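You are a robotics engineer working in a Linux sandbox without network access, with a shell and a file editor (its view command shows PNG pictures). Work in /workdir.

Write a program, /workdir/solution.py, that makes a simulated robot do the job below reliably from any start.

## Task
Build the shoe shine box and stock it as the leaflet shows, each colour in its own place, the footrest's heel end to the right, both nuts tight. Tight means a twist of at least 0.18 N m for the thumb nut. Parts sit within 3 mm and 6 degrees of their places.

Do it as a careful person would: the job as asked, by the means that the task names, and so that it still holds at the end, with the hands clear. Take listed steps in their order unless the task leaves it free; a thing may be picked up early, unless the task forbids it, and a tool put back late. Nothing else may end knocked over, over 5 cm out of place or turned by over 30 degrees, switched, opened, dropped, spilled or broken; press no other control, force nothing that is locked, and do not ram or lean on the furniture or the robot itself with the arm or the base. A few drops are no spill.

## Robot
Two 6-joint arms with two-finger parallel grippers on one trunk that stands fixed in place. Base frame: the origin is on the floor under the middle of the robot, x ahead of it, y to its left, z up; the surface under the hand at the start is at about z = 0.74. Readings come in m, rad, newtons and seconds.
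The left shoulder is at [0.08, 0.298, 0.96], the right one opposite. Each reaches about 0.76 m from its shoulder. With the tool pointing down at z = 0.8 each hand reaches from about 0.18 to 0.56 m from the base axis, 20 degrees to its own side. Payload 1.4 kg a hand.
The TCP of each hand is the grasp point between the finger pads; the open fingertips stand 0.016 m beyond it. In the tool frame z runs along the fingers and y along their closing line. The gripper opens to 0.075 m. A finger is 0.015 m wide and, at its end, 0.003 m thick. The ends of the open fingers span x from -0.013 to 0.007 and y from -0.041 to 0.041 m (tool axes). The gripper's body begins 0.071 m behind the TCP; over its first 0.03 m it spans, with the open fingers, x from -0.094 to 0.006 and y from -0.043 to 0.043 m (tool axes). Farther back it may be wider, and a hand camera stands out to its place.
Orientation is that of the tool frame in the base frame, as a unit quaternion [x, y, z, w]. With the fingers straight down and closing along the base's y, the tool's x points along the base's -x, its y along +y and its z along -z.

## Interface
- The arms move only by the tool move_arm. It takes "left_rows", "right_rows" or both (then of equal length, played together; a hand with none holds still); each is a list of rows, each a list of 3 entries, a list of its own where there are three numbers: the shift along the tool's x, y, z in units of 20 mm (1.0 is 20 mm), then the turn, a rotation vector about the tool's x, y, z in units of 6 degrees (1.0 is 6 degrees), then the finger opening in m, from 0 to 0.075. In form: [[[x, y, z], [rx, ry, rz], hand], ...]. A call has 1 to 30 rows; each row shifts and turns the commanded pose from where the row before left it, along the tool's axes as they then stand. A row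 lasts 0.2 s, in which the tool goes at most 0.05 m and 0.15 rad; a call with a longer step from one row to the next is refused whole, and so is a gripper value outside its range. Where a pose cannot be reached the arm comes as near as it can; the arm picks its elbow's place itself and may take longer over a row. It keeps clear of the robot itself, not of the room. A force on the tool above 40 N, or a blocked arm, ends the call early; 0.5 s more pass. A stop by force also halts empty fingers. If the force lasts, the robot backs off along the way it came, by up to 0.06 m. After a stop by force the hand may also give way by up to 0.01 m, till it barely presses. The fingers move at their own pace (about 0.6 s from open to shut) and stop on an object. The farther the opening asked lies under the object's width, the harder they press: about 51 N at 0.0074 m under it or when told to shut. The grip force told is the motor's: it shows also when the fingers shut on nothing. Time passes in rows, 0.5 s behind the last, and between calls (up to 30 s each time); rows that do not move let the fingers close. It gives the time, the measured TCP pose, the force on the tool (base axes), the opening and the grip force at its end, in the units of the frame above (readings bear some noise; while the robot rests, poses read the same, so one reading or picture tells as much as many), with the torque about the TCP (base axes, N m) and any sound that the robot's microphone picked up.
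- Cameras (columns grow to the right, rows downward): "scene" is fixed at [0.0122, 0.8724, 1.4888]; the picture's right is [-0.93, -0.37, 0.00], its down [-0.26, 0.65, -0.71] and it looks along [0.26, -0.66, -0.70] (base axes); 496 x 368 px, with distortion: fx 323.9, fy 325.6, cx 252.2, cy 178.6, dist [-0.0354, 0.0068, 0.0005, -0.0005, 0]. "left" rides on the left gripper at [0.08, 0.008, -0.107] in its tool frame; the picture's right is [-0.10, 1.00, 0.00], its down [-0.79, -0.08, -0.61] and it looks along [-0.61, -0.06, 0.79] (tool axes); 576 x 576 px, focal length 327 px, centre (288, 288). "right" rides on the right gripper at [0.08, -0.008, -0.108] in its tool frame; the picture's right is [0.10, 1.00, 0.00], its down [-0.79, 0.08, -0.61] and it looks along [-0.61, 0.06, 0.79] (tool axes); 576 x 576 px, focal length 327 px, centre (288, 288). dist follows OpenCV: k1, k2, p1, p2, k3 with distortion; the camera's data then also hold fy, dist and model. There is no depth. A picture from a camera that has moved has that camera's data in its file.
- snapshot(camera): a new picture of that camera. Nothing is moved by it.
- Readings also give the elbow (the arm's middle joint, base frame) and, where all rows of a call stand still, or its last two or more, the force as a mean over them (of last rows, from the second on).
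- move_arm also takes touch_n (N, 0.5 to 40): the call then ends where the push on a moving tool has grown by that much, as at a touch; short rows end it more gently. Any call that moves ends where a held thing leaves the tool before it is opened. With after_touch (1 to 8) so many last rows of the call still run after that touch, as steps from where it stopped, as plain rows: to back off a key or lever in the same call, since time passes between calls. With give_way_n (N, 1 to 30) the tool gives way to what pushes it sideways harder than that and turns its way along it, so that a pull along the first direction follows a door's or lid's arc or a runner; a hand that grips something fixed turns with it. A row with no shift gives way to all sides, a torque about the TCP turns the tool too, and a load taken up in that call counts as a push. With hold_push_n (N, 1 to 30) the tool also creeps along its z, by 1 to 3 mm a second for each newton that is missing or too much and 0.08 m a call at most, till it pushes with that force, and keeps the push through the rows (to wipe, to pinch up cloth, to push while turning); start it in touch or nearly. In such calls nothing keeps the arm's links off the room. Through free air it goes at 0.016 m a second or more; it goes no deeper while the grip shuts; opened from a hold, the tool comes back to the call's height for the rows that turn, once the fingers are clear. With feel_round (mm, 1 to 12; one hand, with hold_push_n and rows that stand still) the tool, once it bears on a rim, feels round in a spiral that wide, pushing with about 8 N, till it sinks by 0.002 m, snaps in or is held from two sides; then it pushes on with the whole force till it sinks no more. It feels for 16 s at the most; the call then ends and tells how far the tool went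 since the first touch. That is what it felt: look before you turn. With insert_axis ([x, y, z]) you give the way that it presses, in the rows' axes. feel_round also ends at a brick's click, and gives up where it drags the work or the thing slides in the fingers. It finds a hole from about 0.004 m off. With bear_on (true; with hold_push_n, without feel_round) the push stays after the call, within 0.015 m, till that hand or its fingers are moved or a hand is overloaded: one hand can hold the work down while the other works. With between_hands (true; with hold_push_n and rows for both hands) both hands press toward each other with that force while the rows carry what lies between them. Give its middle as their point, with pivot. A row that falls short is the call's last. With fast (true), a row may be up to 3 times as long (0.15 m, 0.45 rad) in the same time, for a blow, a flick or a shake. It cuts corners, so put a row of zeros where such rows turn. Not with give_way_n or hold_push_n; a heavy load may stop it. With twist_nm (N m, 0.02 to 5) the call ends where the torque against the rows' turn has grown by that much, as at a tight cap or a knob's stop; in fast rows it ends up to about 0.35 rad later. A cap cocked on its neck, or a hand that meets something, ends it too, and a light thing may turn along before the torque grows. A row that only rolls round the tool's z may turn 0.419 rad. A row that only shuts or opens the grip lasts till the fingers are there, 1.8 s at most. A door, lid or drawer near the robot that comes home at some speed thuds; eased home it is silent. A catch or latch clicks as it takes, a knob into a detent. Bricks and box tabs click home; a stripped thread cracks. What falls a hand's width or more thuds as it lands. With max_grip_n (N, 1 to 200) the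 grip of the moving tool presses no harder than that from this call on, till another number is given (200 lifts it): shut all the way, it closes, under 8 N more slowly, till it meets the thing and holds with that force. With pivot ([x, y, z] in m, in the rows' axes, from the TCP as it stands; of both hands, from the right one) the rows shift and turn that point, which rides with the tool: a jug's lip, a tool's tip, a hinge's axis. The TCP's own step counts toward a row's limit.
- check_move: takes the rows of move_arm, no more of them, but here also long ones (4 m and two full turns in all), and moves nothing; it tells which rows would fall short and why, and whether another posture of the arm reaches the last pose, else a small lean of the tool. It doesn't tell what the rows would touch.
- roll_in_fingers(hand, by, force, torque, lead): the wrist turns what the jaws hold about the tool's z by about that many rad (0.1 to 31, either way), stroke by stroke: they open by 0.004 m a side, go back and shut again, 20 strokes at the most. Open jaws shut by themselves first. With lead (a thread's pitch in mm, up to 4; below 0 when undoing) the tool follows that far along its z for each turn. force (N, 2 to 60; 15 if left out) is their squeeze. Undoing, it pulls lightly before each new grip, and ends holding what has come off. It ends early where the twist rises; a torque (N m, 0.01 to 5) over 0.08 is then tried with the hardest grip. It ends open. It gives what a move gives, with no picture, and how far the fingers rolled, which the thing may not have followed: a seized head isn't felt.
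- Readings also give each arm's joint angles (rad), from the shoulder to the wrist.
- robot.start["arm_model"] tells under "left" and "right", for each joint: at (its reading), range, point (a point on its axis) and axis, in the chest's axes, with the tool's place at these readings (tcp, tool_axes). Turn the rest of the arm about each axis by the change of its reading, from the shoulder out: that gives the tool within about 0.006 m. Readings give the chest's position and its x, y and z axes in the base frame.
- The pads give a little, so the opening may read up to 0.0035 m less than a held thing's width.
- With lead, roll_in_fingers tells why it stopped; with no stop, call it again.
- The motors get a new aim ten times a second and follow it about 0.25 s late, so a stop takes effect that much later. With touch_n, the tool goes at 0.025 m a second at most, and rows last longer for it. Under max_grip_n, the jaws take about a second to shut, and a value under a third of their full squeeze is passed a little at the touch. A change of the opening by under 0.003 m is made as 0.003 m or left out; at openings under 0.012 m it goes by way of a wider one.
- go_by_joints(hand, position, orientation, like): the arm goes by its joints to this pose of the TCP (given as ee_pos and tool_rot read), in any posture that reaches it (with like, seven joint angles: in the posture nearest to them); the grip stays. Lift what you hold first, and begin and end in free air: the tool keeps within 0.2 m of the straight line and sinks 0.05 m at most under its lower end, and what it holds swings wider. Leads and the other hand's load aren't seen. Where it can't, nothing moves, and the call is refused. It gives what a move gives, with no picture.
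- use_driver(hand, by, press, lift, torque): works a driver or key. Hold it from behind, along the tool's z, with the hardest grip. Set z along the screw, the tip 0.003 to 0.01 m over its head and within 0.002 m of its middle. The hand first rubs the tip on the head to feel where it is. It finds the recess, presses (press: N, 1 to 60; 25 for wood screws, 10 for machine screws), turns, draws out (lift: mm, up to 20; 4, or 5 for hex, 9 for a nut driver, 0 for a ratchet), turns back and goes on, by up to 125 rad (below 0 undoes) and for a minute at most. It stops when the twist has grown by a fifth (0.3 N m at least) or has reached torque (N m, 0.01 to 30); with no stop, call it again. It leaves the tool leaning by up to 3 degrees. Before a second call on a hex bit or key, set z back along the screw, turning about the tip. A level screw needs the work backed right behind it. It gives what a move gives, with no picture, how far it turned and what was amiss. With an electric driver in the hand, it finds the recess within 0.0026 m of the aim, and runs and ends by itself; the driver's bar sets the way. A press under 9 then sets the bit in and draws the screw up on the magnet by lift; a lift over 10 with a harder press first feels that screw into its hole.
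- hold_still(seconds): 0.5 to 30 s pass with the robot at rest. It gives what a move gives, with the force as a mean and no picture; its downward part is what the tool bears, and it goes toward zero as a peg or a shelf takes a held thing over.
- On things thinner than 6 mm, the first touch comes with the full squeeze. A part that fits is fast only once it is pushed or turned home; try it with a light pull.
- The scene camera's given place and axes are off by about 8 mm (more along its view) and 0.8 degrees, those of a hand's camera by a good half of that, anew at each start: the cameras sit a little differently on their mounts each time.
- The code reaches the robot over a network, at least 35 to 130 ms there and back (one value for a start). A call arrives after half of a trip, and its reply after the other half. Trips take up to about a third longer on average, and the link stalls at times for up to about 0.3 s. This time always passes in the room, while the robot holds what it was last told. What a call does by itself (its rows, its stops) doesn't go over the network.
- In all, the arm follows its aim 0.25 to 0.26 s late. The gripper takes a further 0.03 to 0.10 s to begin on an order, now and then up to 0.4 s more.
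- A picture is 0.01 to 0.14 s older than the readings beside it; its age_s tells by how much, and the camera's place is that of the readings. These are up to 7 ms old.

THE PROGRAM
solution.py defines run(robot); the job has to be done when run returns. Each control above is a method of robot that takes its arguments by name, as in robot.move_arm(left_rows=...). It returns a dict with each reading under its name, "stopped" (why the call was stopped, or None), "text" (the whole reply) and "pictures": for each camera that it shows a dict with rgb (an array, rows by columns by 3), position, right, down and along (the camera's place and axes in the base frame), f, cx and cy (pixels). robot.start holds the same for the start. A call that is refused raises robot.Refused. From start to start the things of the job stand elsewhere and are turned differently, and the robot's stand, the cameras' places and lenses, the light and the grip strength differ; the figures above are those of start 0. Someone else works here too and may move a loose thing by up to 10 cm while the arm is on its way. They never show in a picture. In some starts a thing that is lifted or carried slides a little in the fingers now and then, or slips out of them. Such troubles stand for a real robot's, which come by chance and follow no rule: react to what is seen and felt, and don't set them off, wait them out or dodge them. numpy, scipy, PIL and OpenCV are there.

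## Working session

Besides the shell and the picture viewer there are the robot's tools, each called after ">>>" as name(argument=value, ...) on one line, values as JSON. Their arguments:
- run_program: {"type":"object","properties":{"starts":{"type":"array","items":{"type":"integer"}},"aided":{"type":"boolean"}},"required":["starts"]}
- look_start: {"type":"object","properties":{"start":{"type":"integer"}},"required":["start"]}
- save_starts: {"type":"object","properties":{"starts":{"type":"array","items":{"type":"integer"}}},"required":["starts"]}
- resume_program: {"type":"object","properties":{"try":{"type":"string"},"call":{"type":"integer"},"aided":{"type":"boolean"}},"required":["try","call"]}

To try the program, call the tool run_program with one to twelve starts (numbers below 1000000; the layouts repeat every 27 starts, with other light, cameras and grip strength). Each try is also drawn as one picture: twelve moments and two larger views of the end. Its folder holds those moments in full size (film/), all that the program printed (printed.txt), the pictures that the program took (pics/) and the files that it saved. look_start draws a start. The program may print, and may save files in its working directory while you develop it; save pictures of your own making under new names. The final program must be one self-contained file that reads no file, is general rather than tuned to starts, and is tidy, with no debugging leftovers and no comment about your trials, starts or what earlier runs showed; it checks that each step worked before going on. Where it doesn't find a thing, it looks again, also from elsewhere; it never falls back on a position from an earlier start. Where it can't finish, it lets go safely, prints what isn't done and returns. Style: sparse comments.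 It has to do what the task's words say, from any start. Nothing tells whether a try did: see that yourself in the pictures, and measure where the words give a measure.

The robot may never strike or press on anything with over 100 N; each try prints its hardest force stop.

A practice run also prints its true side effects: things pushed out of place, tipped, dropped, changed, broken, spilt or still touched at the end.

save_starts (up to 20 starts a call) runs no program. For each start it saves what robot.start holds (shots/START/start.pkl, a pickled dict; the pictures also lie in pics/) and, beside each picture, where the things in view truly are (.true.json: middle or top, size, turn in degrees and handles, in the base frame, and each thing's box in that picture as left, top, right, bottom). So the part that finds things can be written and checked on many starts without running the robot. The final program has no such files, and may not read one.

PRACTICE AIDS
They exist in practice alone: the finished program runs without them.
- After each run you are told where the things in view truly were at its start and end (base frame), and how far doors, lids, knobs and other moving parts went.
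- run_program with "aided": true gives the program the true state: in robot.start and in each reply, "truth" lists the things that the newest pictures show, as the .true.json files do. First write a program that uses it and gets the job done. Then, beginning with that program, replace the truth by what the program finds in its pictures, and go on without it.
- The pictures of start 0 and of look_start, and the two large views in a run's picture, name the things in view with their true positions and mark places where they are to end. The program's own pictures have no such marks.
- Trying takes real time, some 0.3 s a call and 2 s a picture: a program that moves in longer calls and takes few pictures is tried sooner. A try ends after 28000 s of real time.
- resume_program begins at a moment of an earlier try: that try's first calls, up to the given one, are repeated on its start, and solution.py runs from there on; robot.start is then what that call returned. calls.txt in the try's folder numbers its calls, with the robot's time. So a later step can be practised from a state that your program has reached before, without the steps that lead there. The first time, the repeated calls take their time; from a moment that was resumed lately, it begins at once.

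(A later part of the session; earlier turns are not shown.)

View /workdir/tmp/a.png

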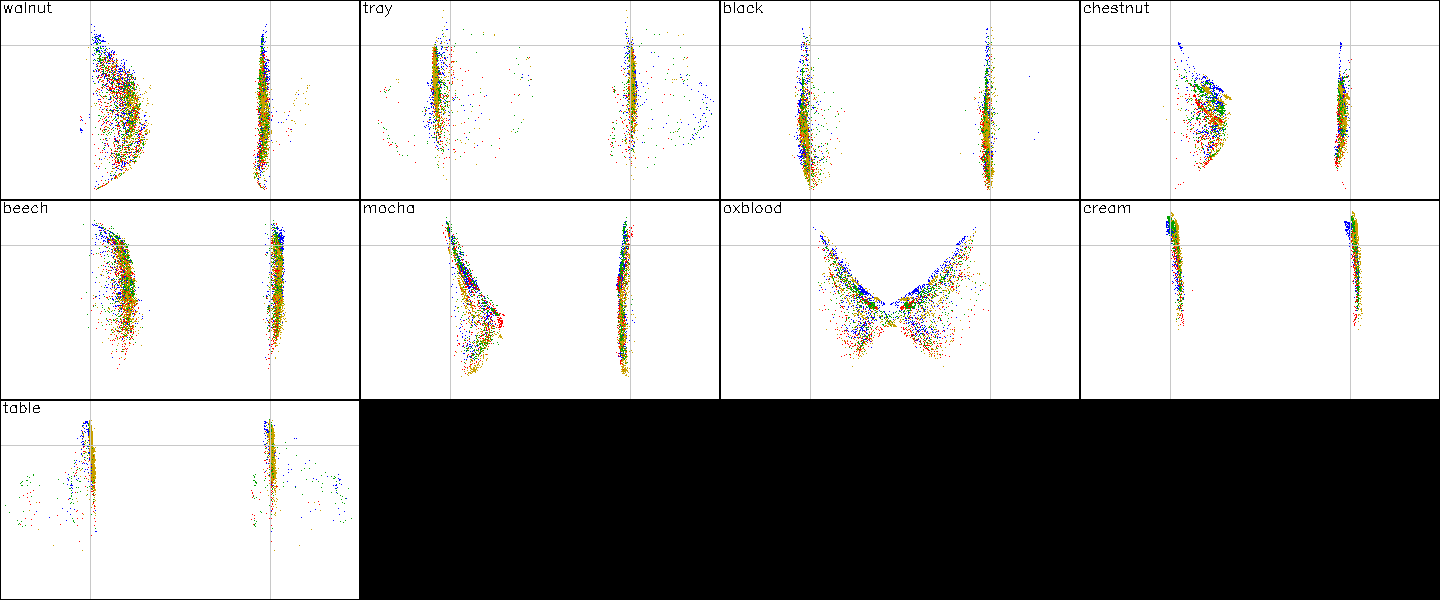

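```bash
cd /workdir; ls; ls src dev; wc -l src/*.py dev/*.py; cat src/a_geom.py
```

```text
__pycache__
crop.py
dev
mk.sh
mont.py
pics
plot.py
runs
shots
solution.py
src
start0
tmp
vw.py
dev:
base0.py
boxfit.py
c1.py
c2.py
c3.py
d1.py
e1.py
fitlib.py
head.py
kin0.py
lab.py
lab2.py
off.py
p1.py
p2.py
parts0.py
s1.py
surv0.py
surv1.py
t0.py
t1.py
t2.py
t3.py
t4.py
x1.py
x2.py

src:
a_geom.py
b_parts.py
c_arm.py
d_vision.py
e_motion.py
f_world.py
g_plan.py
h_job.py
   244 src/a_geom.py
   225 src/b_parts.py
   145 src/c_arm.py
   344 src/d_vision.py
   125 src/e_motion.py
   262 src/f_world.py
   156 src/g_plan.py
    41 src/h_job.py
    36 dev/base0.py
    66 dev/boxfit.py
    25 dev/c1.py
    50 dev/c2.py
    27 dev/c3.py
    19 dev/d1.py
    60 dev/e1.py
    67 dev/fitlib.py
    39 dev/head.py
    31 dev/kin0.py
    24 dev/lab.py
    14 dev/lab2.py
    28 dev/off.py
    23 dev/p1.py
    20 dev/p2.py
   115 dev/parts0.py
    15 dev/s1.py
    22 dev/surv0.py
    35 dev/surv1.py
    25 dev/t0.py
    20 dev/t1.py
    20 dev/t2.py
    28 dev/t3.py
    11 dev/t4.py
    26 dev/x1.py
    15 dev/x2.py
  2403 total
import itertools
import math
import re
from functools import cache, cached_property

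import cv2
import numpy as np
from scipy.spatial import ConvexHull, cKDTree
from scipy.spatial.transform import Rotation

cv2.setNumThreads(1)

MM = 0.001
DEG = math.pi / 180
EX, EY, EZ = np.eye(3)


# ---------------------------------------------------------------- frames

def unit(v):
    v = np.asarray(v, float)
    return v / np.maximum(np.linalg.norm(v, axis=-1, keepdims=True), 1e-12)


def cross(a, b):
    a, b = np.asarray(a), np.asarray(b)
    return a[..., [1, 2, 0]] * b[..., [2, 0, 1]] - a[..., [2, 0, 1]] * b[..., [1, 2, 0]]


def turn(w):
    return cv2.Rodrigues(np.asarray(w, float))[0]


def turn_of(R):
    w = np.array([R[2, 1] - R[1, 2], R[0, 2] - R[2, 0], R[1, 0] - R[0, 1]]) / 2
    s, c = math.sqrt(w @ w), (R[0, 0] + R[1, 1] + R[2, 2] - 1) / 2
    if c < -0.9:
        return Rotation.from_matrix(R).as_rotvec()
    return w * (math.atan2(s, c) / s if s > 1e-9 else 1.0)


def frame(p=(0, 0, 0), R=None):
    T = np.eye(4)
    T[:3, 3] = p
    if R is not None:
        T[:3, :3] = R
    return T


def flat(x, y, z, yaw=0.0):
    return frame((x, y, z), turn(EZ * yaw))


def inv(T):
    R = T[:3, :3].T
    return frame(-R @ T[:3, 3], R)


def apply(T, p):
    return np.asarray(p) @ T[:3, :3].T + T[:3, 3]


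def shifted(T, d):
    return frame(T[:3, 3] + d, T[:3, :3])


def nudged(T, d):
    """T shifted by d[:3] and turned about its own origin by d[3:], in the parent's axes."""
    return frame(T[:3, 3] + d[:3], turn(d[3:]) @ T[:3, :3])


def offset(A, B):
    """The nudge that takes B to A."""
    return np.concatenate([A[:3, 3] - B[:3, 3], turn_of(A[:3, :3] @ B[:3, :3].T)])


def yaw_of(T):
    return math.atan2(T[1, 0], T[0, 0])


def wrap(a, period=2 * math.pi):
    return (a + period / 2) % period - period / 2


def norm(v):
    return float(np.linalg.norm(v))


def skew(v):
    return np.array([[0, -v[2], v[1]], [v[2], 0, -v[0]], [-v[1], v[0], 0.0]])


def spread_out(points, most, apart):
    """A choice of the points that covers them evenly."""
    chosen, far = [], np.linalg.norm(points - points.mean(0), axis=1) + 9
    while len(chosen) < most and far.max() > apart:
        chosen.append(points[far.argmax()])
        far = np.minimum(far, np.linalg.norm(points - chosen[-1], axis=1))
    return np.array(chosen)


# ---------------------------------------------------------------- shapes

class Shape:
    """Edge samples for tracking and convex solids for occlusion and clearance; built in mm."""

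    def __init__(self, paint, step=3.0):
        self.paint, self.step = paint, step
        self.rows, self.hulls, self.paints = [], [], []

    def _add(self, p, t, n1=EZ, n2=EZ, radius=0.0, weight=1.0):
        row = np.empty((len(p), 14))
        row[:, :3], row[:, 3:6], row[:, 6:9], row[:, 9:12] = p * MM, t, n1, n2
        row[:, 12], row[:, 13] = radius * MM, weight
        self.rows.append(row)

    def line(self, a, b, n1=EZ, n2=EZ, radius=0.0, weight=1.0):
        a, b = np.array(a, float), np.array(b, float)
        n = max(1, int(round(norm(b - a) / self.step - 0.2)))
        self._add(a + np.outer((np.arange(n) + 0.5) / n, b - a), unit(b - a), n1, n2, radius, weight)

    def path(self, xy, z, weight=1.0):
        for a, b in zip(xy[:-1], xy[1:]):
            self.line((*a, z), (*b, z), weight=weight)

    def rectangle(self, x0, x1, y0, y1, z, weight=1.0):
        self.path([(x0, y0), (x1, y0), (x1, y1), (x0, y1), (x0, y0)], z, weight)

    def ring(self, x, y, z, r, face=1, radius=0.0, weight=1.0):
        n = max(12, 4 * int(round(1.57 * r / self.step)))
        a = (np.arange(n) + 0.5) * 2 * math.pi / n
        out = np.c_[np.cos(a), np.sin(a), 0 * a]
        self._add(out * (r - radius) + (x, y, z - face * radius), cross(EZ, out), out, EZ * face, radius, weight)

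    def solid(self, corners):
        self.hulls.append(np.array(corners, float) * MM)
        self.paints.append(self.paint)

    def block(self, x0, x1, y0, y1, z0, z1, radius=0.0, edges=True, weight=1.0):
        span = np.array([sorted((x0, x1)), sorted((y0, y1)), (z0, z1)], float)
        core = span + np.array([0.3, -0.3]) * radius
        self.solid([(x, y, z) for x in core[0] for y in core[1] for z in core[2]])
        span += np.array([1, -1]) * radius
        for k in range(3 if edges else 0):
            i, j = (k + 1) % 3, (k + 2) % 3
            for si in (0, 1):
                for sj in (0, 1):
                    a = np.zeros(3)
                    a[i], a[j], a[k] = span[i, si], span[j, sj], span[k, 0]
                    b = a.copy()
                    b[k] = span[k, 1]
                    self.line(a, b, np.eye(3)[i] * (2 * si - 1), np.eye(3)[j] * (2 * sj - 1), radius, weight)

    def rod(self, x, y, z0, z1, r, radius=0.0, ends=(1.0, 1.0), weight=1.0):
        a = np.arange(12) * math.pi / 6
        core = r - 0.3 * radius
        self.solid([(x + core * math.cos(b), y + core * math.sin(b), z) for b in a
                    for z in (z0 + 0.3 * radius, z1 - 0.3 * radius)])
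        for side in (1, -1) if weight else ():
            self.line((x, y, z0 + radius), (x, y, z1 - radius), np.zeros(3), EZ * side, r, weight)
        for z, face, w in ((z0, -1, ends[0]), (z1, 1, ends[1])):
            if w:
                self.ring(x, y, z, r, face, radius, w)

    def done(self):
        self.edges = np.vstack(self.rows) if self.rows else np.zeros((0, 14))
        faces = []
        for h in self.hulls:
            eq = ConvexHull(h).equations
            faces.append(eq[np.sort(np.unique(eq.round(6) + 0.0, axis=0, return_index=True)[1])])
        self.planes = np.vstack(faces)
        self.starts = np.cumsum([0] + [len(f) for f in faces[:-1]])
        corners = np.vstack(self.hulls)
        self.lo, self.hi = corners.min(0), corners.max(0)
        self.middle, self.reach = (self.lo + self.hi) / 2, norm(self.hi - self.lo) / 2
        return self

    @cached_property
    def skin(self):
        """Points over the whole surface, for checking clearances."""
        points = []
        for h in self.hulls:
            lo, hi = h.min(0), h.max(0)
            grid = np.array(list(itertools.product(*(np.linspace(a, b, 2 + int((b - a) / 0.013)) for a, b in zip(lo, hi)))))
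            points += [h, grid[np.abs(self.distance(grid) + 0.002) < 0.0021]]
        return spread_out(np.vstack(points), 400, 0.005)

    @cached_property
    def probes(self):
        """Points inside the painted solids, and points just beside the shape."""
        inside = []
        for h in (h for h, paint in zip(self.hulls, self.paints) if paint):
            half, middle = np.ptp(h, axis=0) / 2, (h.max(0) + h.min(0)) / 2
            core = middle + (h - middle) * np.maximum(1 - (0.003 + 0.04 * half) / half, 0)
            inside += [core] + [a + (b - a) * k for a, b in zip(core, core[::-1]) for k in (0.25, 0.5)]
        inside = spread_out(np.vstack(inside), 28, 0.005)
        beside = np.vstack([inside + 0.012 * k * axis for axis in (EX, EY) for k in (1, -1)])
        return inside, spread_out(beside[self.distance(beside) > 0.004], 20, 0.005)

    def outline(self, eye):
        """Edge points, tangents and weights as seen from eye, all in the shape's own frame."""
        e = self.edges
        p, t, n1, n2, r, w = e[:, :3], e[:, 3:6], e[:, 6:9], e[:, 9:12], e[:, 12], e[:, 13].copy()
        if not r.any():
            return p, t, w
        v = eye - p
        v = v - t * (v * t).sum(1)[:, None]
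        d = np.maximum(np.linalg.norm(v, axis=1), 1e-6)
        v = v / d[:, None]
        side, mean = cross(t, v), n1 + n2
        is_rod = ~n1.any(1)
        sign = np.where(is_rod, n2[:, 2], np.sign((side * mean).sum(1)))
        s = np.minimum(r / d, 1.0)[:, None]
        out = side * sign[:, None] * np.sqrt(1 - s * s) + v * s
        f1, f2 = (n1 * v).sum(1) > s[:, 0], (n2 * v).sum(1) > s[:, 0]
        crease = f1 & f2 & ~is_rod & (r > 0)
        out[crease] = unit(mean[crease])
        w[crease] *= np.clip(0.7 * MM / r[crease], 0, 1)
        w[~f1 & ~f2 & ~is_rod & (r > 0)] = 0
        return p + out * r[:, None], t, w

    def entry(self, eye, points, shrink=0.25 * MM):
        """How far along the ray to each point each solid is first met; infinite where it is missed."""
        gap = (self.planes[:, :3] @ eye + self.planes[:, 3] + shrink).astype(np.float32)[:, None]
        rate = (self.planes[:, :3] @ (points - eye).T).astype(np.float32)
        rate[np.abs(rate) < 1e-9] = 1e-9
        at = -gap / rate
        enter = np.maximum(np.maximum.reduceat(np.where(rate < 0, at, 0), self.starts), 0)
        leave = np.minimum.reduceat(np.where(rate > 0, at, 9), self.starts)
        return np.where(enter < leave, enter, np.inf)

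    def hides(self, eye, points, shrink=0.25 * MM):
        """Which of the points lie behind this shape, all in its own frame."""
        ray, to = points - eye, self.middle - eye
        k = np.clip(ray @ to / (ray * ray).sum(1), 0, 1)
        hidden = np.linalg.norm(ray * k[:, None] - to, axis=1) < self.reach - shrink
        if hidden.any():
            hidden[hidden] = self.entry(eye, points[hidden], shrink).min(0) < 1
        return hidden

    def distance(self, points):
        """A lower bound of each point's distance from the shape; below zero inside."""
        d = self.planes[:, :3] @ points.T + self.planes[:, 3:]
        return np.maximum.reduceat(d, self.starts).min(0)
```

```bash
cd /workdir; cat src/b_parts.py src/c_arm.py
```

```text
# ---------------------------------------------------------------- the kit

TABLE, TRAY = 0.74, 0.744


def make_box():
    s = Shape('walnut', 4.0)
    for limits in ((-140, 140, -97, -28, 0, 40), (-140, 140, 88, 97, 0, 40), (-140, 140, -97, 97, 0, 9)):
        s.block(*limits, edges=False)
    for k, y in ((1, 97), (-1, -97)):
        s.line((-140, y, 40), (140, y, 40))
        s.line((-140, y, 0), (140, y, 0), weight=0.2)
        s.block(k * 131.1, k * 140, -97, 97, 0, 40, edges=False)
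        s.block(k * 140, k * 166, -30.8, 30.8, 0, 40, edges=False)
        s.path([(k * x, y) for x, y in ((140, -97), (140, -30.8), (166, -30.8), (166, 30.8), (140, 30.8), (140, 97))], 40)
        s.rectangle(k * 146.9, k * 159.55, -20.35, 20.35, 40)
        s.path([(k * x, y) for x, y in (
            (0, -28), (41.6, -28), (41.6, -32), (47.4, -32), (47.4, -28), (131.1, -28), (131.1, 27.1), (135.1, 27.1),
            (135.1, 32.9), (131.1, 32.9), (131.1, 88), (47.4, 88), (47.4, 92), (41.6, 92), (41.6, 88), (0, 88))], 40)
        s.path([(0, -28), (k * 131.1, -28), (k * 131.1, 88), (0, 88)], 9, 0.2)
        for x, y in ((140, 97), (140, -97), (166, 30.8), (166, -30.8)):
            s.line((k * x, y, 0), (k * x, y, 40), weight=0.7)
        for x, y in ((41.6, -28), (47.4, -28), (41.6, 88), (47.4, 88), (131.1, 27.1), (131.1, 32.9)):
            s.line((k * x, y, 9), (k * x, y, 40), weight=0.5)
        for x, r in ((25, 20.85), (75.1, 20.85), (119.15, 6.6)):
            s.ring(k * x, -63.1, 40, r)
    return s.done()


def make_tray(half, holders):
    s = Shape('tray', 8.0)
    s.block(-173, 173, -half, half, 0, 3.7, edges=False)
    for k in (1, -1):
        s.block(-173, 173, k * half, k * (half - 3), 0, 11.7, edges=False)
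        s.block(k * 173, k * 170, -half, half, 0, 11.7, edges=False)
        s.line((-161, k * half, 11.8), (161, k * half, 11.8))
        s.line((k * 173, 12 - half, 11.8), (k * 173, half - 12, 11.8))
    s.paint = None
    for x, y, length, width, height in holders:
        s.block(x - length / 2, x + length / 2, y - width / 2, y + width / 2, 4, 4 + height, edges=False)
    return s.done()


PARTS_HOLDERS = ([(x, 99, 24, 23, 12) for x in (-100, 100)] + [(x, 55, 24, 24, 12) for x in (-115, -35, 35, 115)]
                 + [(x, 5, 54, 26, 16) for x in (30, 115)] + [(x, -75.5, 10, 70, 10) for x in (-110, 110)])
STOCK_HOLDERS = [(-139, y, 32, 32, 24) for y in (-50, 50)]


def make_leaflet():
    s = Shape(None, 12.0)
    up = np.array([math.sin(33 * DEG), 0, math.cos(33 * DEG)])
    corners = [EY * y + up * h for y, h in ((-210, 2), (210, 2), (210, 309), (-210, 309))]
    s.solid(corners + [(190, y, 0) for y in (-210, 210)])
    for a, b in zip(corners, corners[1:] + corners[:1]):
        s.line(a - EX, b - EX)
    for y in range(-202, 203, 101):
        s.line(EY * y + up * 8 - EX, EY * y + up * 276 - EX, weight=0.5)
    for h in (95, 186):
        s.line(EY * -202 + up * h - EX, EY * 202 + up * h - EX, weight=0.5)
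    return s.done()


def make_divider(half, notches, notched_top):
    s = Shape('beech')
    t, height, mid = 2.5, 30.5, 15.2
    xs = [-half] + [x + k * 3 for x in notches for k in (-1, 1)] + [half]
    cut, whole = (height, 0) if notched_top else (0, height)
    s.block(-half, half, -t, t, *sorted((mid, whole)), edges=False)
    for a, b in zip(xs[::2], xs[1::2]):
        s.block(a, b, -t, t, 0, height, edges=False)
        for y in (-t, t):
            s.line((a, y, cut), (b, y, cut))
    for y in (-t, t):
        s.line((-half, y, whole), (half, y, whole))
        for x in xs:
            s.line((x, y, cut), (x, y, whole if abs(x) == half else mid))
        for x in notches:
            s.line((x - 3, y, mid), (x + 3, y, mid))
    for x, z in [(x, cut) for x in xs] + [(half, whole), (-half, whole)]:
        s.line((x, -t, z), (x, t, z))
    return s.done()


def make_upright():
    s = Shape('beech')
    s.block(-8, 8, -25, 25, 29.3, 111.3, 1.3)
    s.block(-6, 6, -20, 20, 0, 30)
    s.paint = None
    s.rod(0, 0, 111, 137, 2.9, ends=(0, 0.7), weight=0.7)
    return s.done()


def make_footrest():
    s = Shape('walnut', 4.0)
    s.block(-168, 168, -25, 25, 0, 12)
    s.step = 2.0
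    for x in (-153.3, 153.3):
        s.ring(x, 0, 12, 4)
    s.paint, s.step = 'black', 4.0
    arc = np.linspace(-90, 90, 11) * DEG
    heel = [(60.5, -21)] + [(105 + 20.3 * math.cos(a), 21 * math.sin(a)) for a in arc] + [(60.5, 21)]
    half = [(19.9, 13), (17.7, 17.9), (13, 20.2), (-70.3, 24), (-120, 13), (-123.9, 10.7), (-125.3, 6.5)]
    for pad, z in ((heel, 25.7), (half + [(x, -y) for x, y in half[::-1]], 19.8)):
        s.path(pad + pad[:1], z)
        s.path(pad + pad[:1], 12, 0.5)
        s.solid([(x, y, h) for x, y in pad for h in (12, z)])
    return s.done()


def make_nut():
    s = Shape('brass', 2.0)
    s.rod(0, 0, 0, 12, 12.5, ends=(0.3, 1), weight=0.5)
    s.ring(0, 0, 12, 3.2)
    s.ring(0, 0, 0, 3.2, -1)
    return s.done()


def make_jar():
    s = Shape(None)
    s.rod(0, 0, 0, 31, 19.8, 0.5, ends=(0.6, 0))
    s.paint = 'own'
    s.rod(0, 0, 31.1, 46, 19.9, 1.2, ends=(0.3, 1))
    return s.done()


def make_dauber():
    s = Shape('own', 2.5)
    s.rod(0, 0, 0, 56, 6, ends=(1, 0))
    s.rod(0, 0, 56, 64, 12.1, 0.7, ends=(1, 0))
    s.paint = None
    s.rod(0, 0, 64, 78, 11.8, 2, ends=(0, 0.4), weight=0.4)
    return s.done()


def make_brush():
    s = Shape('own')
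    s.block(-39, 39, -24, 24, 26, 48, 3.5)
    s.paint = None
    s.block(-35, 35, -20, 20, 0, 27, weight=0.15)
    return s.done()


def make_carton():
    s = Shape('own')
    s.block(-39, 39, -24, 24, 0, 64)
    return s.done()


def make_flask():
    s = Shape('white')
    s.block(-39, 39, -24, 24, 0, 63.5, 4)
    s.paint = 'teal'
    s.rod(0, 0, 63.5, 83, 14.2, 1.5, ends=(0.7, 1))
    return s.done()


# ---------------------------------------------------------------- the robot's body

# Sections of a finger: z, x of its back edge, y of its inner face and of its outer face.
FINGER = ((15.4, -4.9, -0.5, 2.7), (6, -14.1, 0.05, 4.55), (-6, -24.9, 0.7, 6.4), (-20, -37.5, 1.5, 10.9),
          (-35, -50.4, 2.3, 17.3), (-48, -70.4, 3.0, 22.7), (-57, -93, 3.5, 24.5), (-67, -93, 3.7, 24.5))
FINGER_FRONT, TIP = 5.8, 15.5 * MM


def finger_rings(gap, side):
    return [np.array([(x, side * (gap * 500 + y), z) for x, y in
                      ((FINGER_FRONT, inner), (FINGER_FRONT, outer), (back, outer), (back, inner))])
            for z, back, inner, outer in FINGER]


@cache
def make_hand(gap_mm):
    s = Shape(None)
    for side in (1, -1):
        rings = finger_rings(gap_mm * MM, side)
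        for i, j in ((0, 2), (2, 4), (4, 5), (5, 7)):
            s.solid(np.vstack(rings[i:j + 1]))
        for a, b in zip(rings[:4], rings[1:5]):
            s.line(a[1], b[1])
            s.line(a[3], b[3])
        s.line(rings[0][0], rings[0][1], weight=2)
    s.block(-94, 6, -43, 43, -95, -64, edges=False)
    s.rod(-44, 0, -215, -95, 32, ends=(0, 0), weight=0)
    return s.done()


@cache
def hand_balls(gap_mm):
    """Balls (x, y, z, radius) that cover a hand with its camera; the fingers' come first."""
    balls, sections = [], np.array(FINGER[::-1])
    for z in (13.8, 10, 5.5, 0, -6, -13, -21, -31, -43, -57):
        back, inner, outer = (np.interp(z, sections[:, 0], sections[:, k]) for k in (1, 2, 3))
        r = (outer - inner) / 2
        for x in np.linspace(back + r, FINGER_FRONT - r, 1 + math.ceil((FINGER_FRONT - back - 2 * r) / (2 + 1.5 * r))):
            balls += [(x, side * (gap_mm / 2 + inner + r), z, r) for side in (1, -1)]
    balls += [(x, y, -78, 16) for x in (-82, -57, -31, -6) for y in (-34, -11, 11, 34)]
    balls += [(-44, 0, z, r) for z, r in ((-115, 34), (-145, 36), (-175, 44))]
    balls += [(x, 0, -115, 12) for x in (0, 20, 40, 60)] + [(86, y, -116, 19) for y in (-7, 7)]
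    return np.array(balls) * MM


@cache
def make_stalk():
    s = Shape(None)
    s.block(-20, 80, -12, 12, -122, -108, edges=False)
    s.block(73, 99, -21, 21, -130, -102, edges=False)
    return s.done()


@cache
def make_link(length_mm, radius_mm):
    s = Shape(None)
    s.rod(0, 0, -radius_mm, length_mm + radius_mm, radius_mm, ends=(0, 0), weight=0)
    return s.done()


@cache
def make_trunk():
    s = Shape(None)
    s.block(-100, 182, -375, 375, 800, 895, edges=False)
    for y in (-300, 300):
        s.rod(60, y, 880, 1000, 62, ends=(0, 0), weight=0)
    return s.done()


# ---------------------------------------------------------------- arm geometry

UPPER, FORE, WRIST, NOSE, CRANK = 0.264, (0.245, 0.06), 0.074, 0.1663, 0.044
LIMIT = np.array([[-1.7, -1.536, -1.536, -1.536, -1.536, -2.059], [1.7, 2.059, 1.483, 1.536, 1.536, 2.059]])
FLANGE = np.array([[0, 0, 1], [0, 1, 0], [-1, 0, 0.0]])
DOWN = np.diag([-1.0, 1.0, -1.0])


def about(axis, angles):
    i, j = (axis + 1) % 3, (axis + 2) % 3
    R = np.zeros(np.shape(angles) + (3, 3))
    R[..., axis, axis] = 1
    R[..., i, i] = R[..., j, j] = np.cos(angles)
    R[..., j, i] = np.sin(angles)
    R[..., i, j] = -R[..., j, i]
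    return R


def chain(q):
    """Tool poses, joint points and joint axes for joint angles (..., 6), from the foot of the arm."""
    R1 = about(2, q[..., 0])
    R2, R3, R4 = (R1 @ about(1, q[..., 1:k].sum(-1)) for k in (2, 3, 4))
    R5 = R4 @ about(2, q[..., 4])
    R6 = R5 @ about(0, q[..., 5])
    shoulder = 0.02 * R1[..., 0]
    elbow = shoulder + UPPER * R2[..., 2]
    wrist = elbow + FORE[0] * R3[..., 0] + FORE[1] * R3[..., 2]
    knuckle = wrist + WRIST * R4[..., 0]
    T = np.zeros(q.shape[:-1] + (4, 4))
    T[..., :3, :3], T[..., :3, 3], T[..., 3, 3] = R6 @ FLANGE, knuckle + NOSE * R6[..., 0] - CRANK * R6[..., 2], 1
    points = np.stack([0 * shoulder, shoulder, elbow, wrist, knuckle, knuckle], -2)
    axes = np.stack([R1[..., 2], R1[..., 1], R1[..., 1], R1[..., 1], R4[..., 2], R5[..., 0]], -2)
    return T, points, axes


def solve_chain(T):
    """Joint angles for tool poses (..., 4, 4), and the room left to the nearest limit (below zero: none)."""
    R, a = T[..., :3, :3], T[..., :3, 2]
    k = T[..., :3, 3] - NOSE * a - CRANK * R[..., 0]
    q1 = np.arctan2(k[..., 1], k[..., 0])
    c, s = np.cos(q1), np.sin(q1)
    q5 = np.arcsin(np.clip(c * a[..., 1] - s * a[..., 0], -1, 1))
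    dip = wrap(np.arctan2(-a[..., 2], c * a[..., 0] + s * a[..., 1]) - 1) + 1
    x, z = np.hypot(k[..., 0], k[..., 1]) - 0.02 - WRIST * np.cos(dip), k[..., 2] + WRIST * np.sin(dip)
    fore = math.hypot(*FORE)
    bend = (x * x + z * z - UPPER ** 2 - fore ** 2) / (2 * UPPER * fore)
    angle = np.arccos(np.clip(bend, -1, 1))
    q2 = np.arctan2(x, z) - np.arctan2(fore * np.sin(angle), UPPER + fore * np.cos(angle))
    q3 = angle - math.atan2(*FORE)
    rest = np.swapaxes(about(2, q1) @ about(1, dip) @ about(2, q5), -1, -2) @ R
    q = np.stack([q1, q2, q3, dip - q2 - q3, q5, np.arctan2(rest[..., 2, 1], rest[..., 1, 1])], -1)
    room = np.minimum(q - LIMIT[0], LIMIT[1] - q).min(-1)
    return q, np.minimum(room, np.where(bend < 1, angle - 0.3, 0.7 - bend))


def gravity(T, points, axes):
    """Rough torques that the arm's own weight puts on its joints."""
    hand = T[..., :3, 3] - 0.1 * T[..., :3, 2] - CRANK * T[..., :3, 0]
    mid = (points[..., 1:3, :] + points[..., 2:4, :]) / 2
    torque = np.zeros(points.shape[:-1])
    for at, mass, last in ((mid[..., 0, :], 1.3, 2), (mid[..., 1, :], 1.0, 3), (points[..., 4, :], 0.7, 4), (hand, 0.8, 6)):
        lever = at[..., None, :] - points[..., :last, :]
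        torque[..., :last] += 9.81 * mass * cross(axes[..., :last, :], lever)[..., 2] * -1
    return torque


def moved_to(point, origin):
    """Turns a nudge about origin into the same nudge about point."""
    M = np.eye(6)
    M[:3, 3:] = -skew(point - origin)
    return M


class Linkage:
    """One arm's readings, and the errors that lie between them and where the hand truly is."""

    OFFSET, JITTER, SLACK, SAG, FOOT, MOUNT = (slice(a, b) for a, b in zip((0, 6, 12, 18, 24, 30), range(6, 37, 6)))
    USUAL = MM * np.array([0] * 12 + [-2.8, -0.8, -0.2, -0.5, -1.2, -1.3] + [0, 0.6, 0, 6, 14, 0]
                          + [0, 0, 0, 2, -14, 0] + [0] * 6)
    SPREAD = MM * np.array([30] * 6 + [0.8, 0.7, 0.7, 0.9, 1.1, 1.3] + [1.5, 1, 1, 1, 1, 1] + [0, 1, 1.5, 5, 8, 0]
                           + [7, 7, 7, 7, 7, 0] + [5, 5, 5, 11, 11, 11])

    def __init__(self, name, start):
        self.name, self.side = name, 1 if name == 'left' else -1
        self.foot = frame(np.round(start['chest position'], 3) + (0.06, 0.3 * self.side, 0))
        self.errors, self.slack, self.q = self.USUAL.copy(), np.zeros(6), None
        self.read(start)
        self.mount = inv(self.foot @ chain(self.q)[0]) @ camera_of(start['pictures'][name])

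    def read(self, reply):
        a, k = np.array(reply[self.name + '_joint angles']), self.side
        q = np.array([-k * a[0], a[1], a[3] - math.pi / 2, a[4], k * (a[5] - math.pi / 2), -k * a[6]])
        self.passed(self.sharpened(q, np.zeros(3), reply[self.name + '_ee_pos'], 0.7))
        self.gap, self.force = reply[self.name + '_finger_gap'], np.array(reply[self.name + '_force'])
        self.squeeze = reply[self.name + '_finger_force']

    def passed(self, q):
        if self.q is not None:
            self.slack = np.clip(self.slack + (q - self.q) / np.maximum(-self.errors[self.SLACK], 1.5 * MM), -1, 1)
        self.q = q

    def sharpened(self, q, point, position, trust):
        """Joint angles made finer by the position read for a point of the hand."""
        T, points, axes = chain(q)
        at = apply(T, point)
        J = cross(axes, at - points).T
        return q + J.T @ np.linalg.solve(J @ J.T + (0.15 / trust) ** 2 * np.eye(3), position - self.foot[:3, 3] - at)

    def bent(self, q, slack):
        e = self.errors
        return e[self.OFFSET] + e[self.JITTER] + e[self.SLACK] * slack + e[self.SAG] * gravity(*chain(q))

    @property
    def stand(self):
        return nudged(self.foot, self.errors[self.FOOT])

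    @property
    def lens(self):
        return nudged(self.mount, self.errors[self.MOUNT])

    @property
    def pose(self):
        return self.stand @ chain(self.q + self.bent(self.q, self.slack))[0]

    def nudge(self, d):
        self.errors += d

    def sway(self, point, size, camera=False):
        """How a thing riding on the hand at this point moves with the unknowns."""
        stand = self.stand
        T, points, axes = chain(self.q + self.bent(self.q, self.slack))
        torque = gravity(T, points, axes)
        T, axes = stand @ T, axes @ stand[:3, :3].T
        J = np.vstack([cross(axes, point - apply(stand, points)).T, axes.T])
        mount = moved_to(point, apply(T, self.lens[:3, 3])) @ np.kron(np.eye(2), T[:3, :3])
        A = np.zeros((6, size))
        A[:, self.span] = np.hstack([J, J, J * self.slack, J * torque, moved_to(point, stand[:3, 3]), mount * camera])
        return A


def camera_of(picture):
    U, _, Vt = np.linalg.svd(np.c_[picture['right'], picture['down'], picture['along']])
    return frame(picture['position'], U @ Vt)
```

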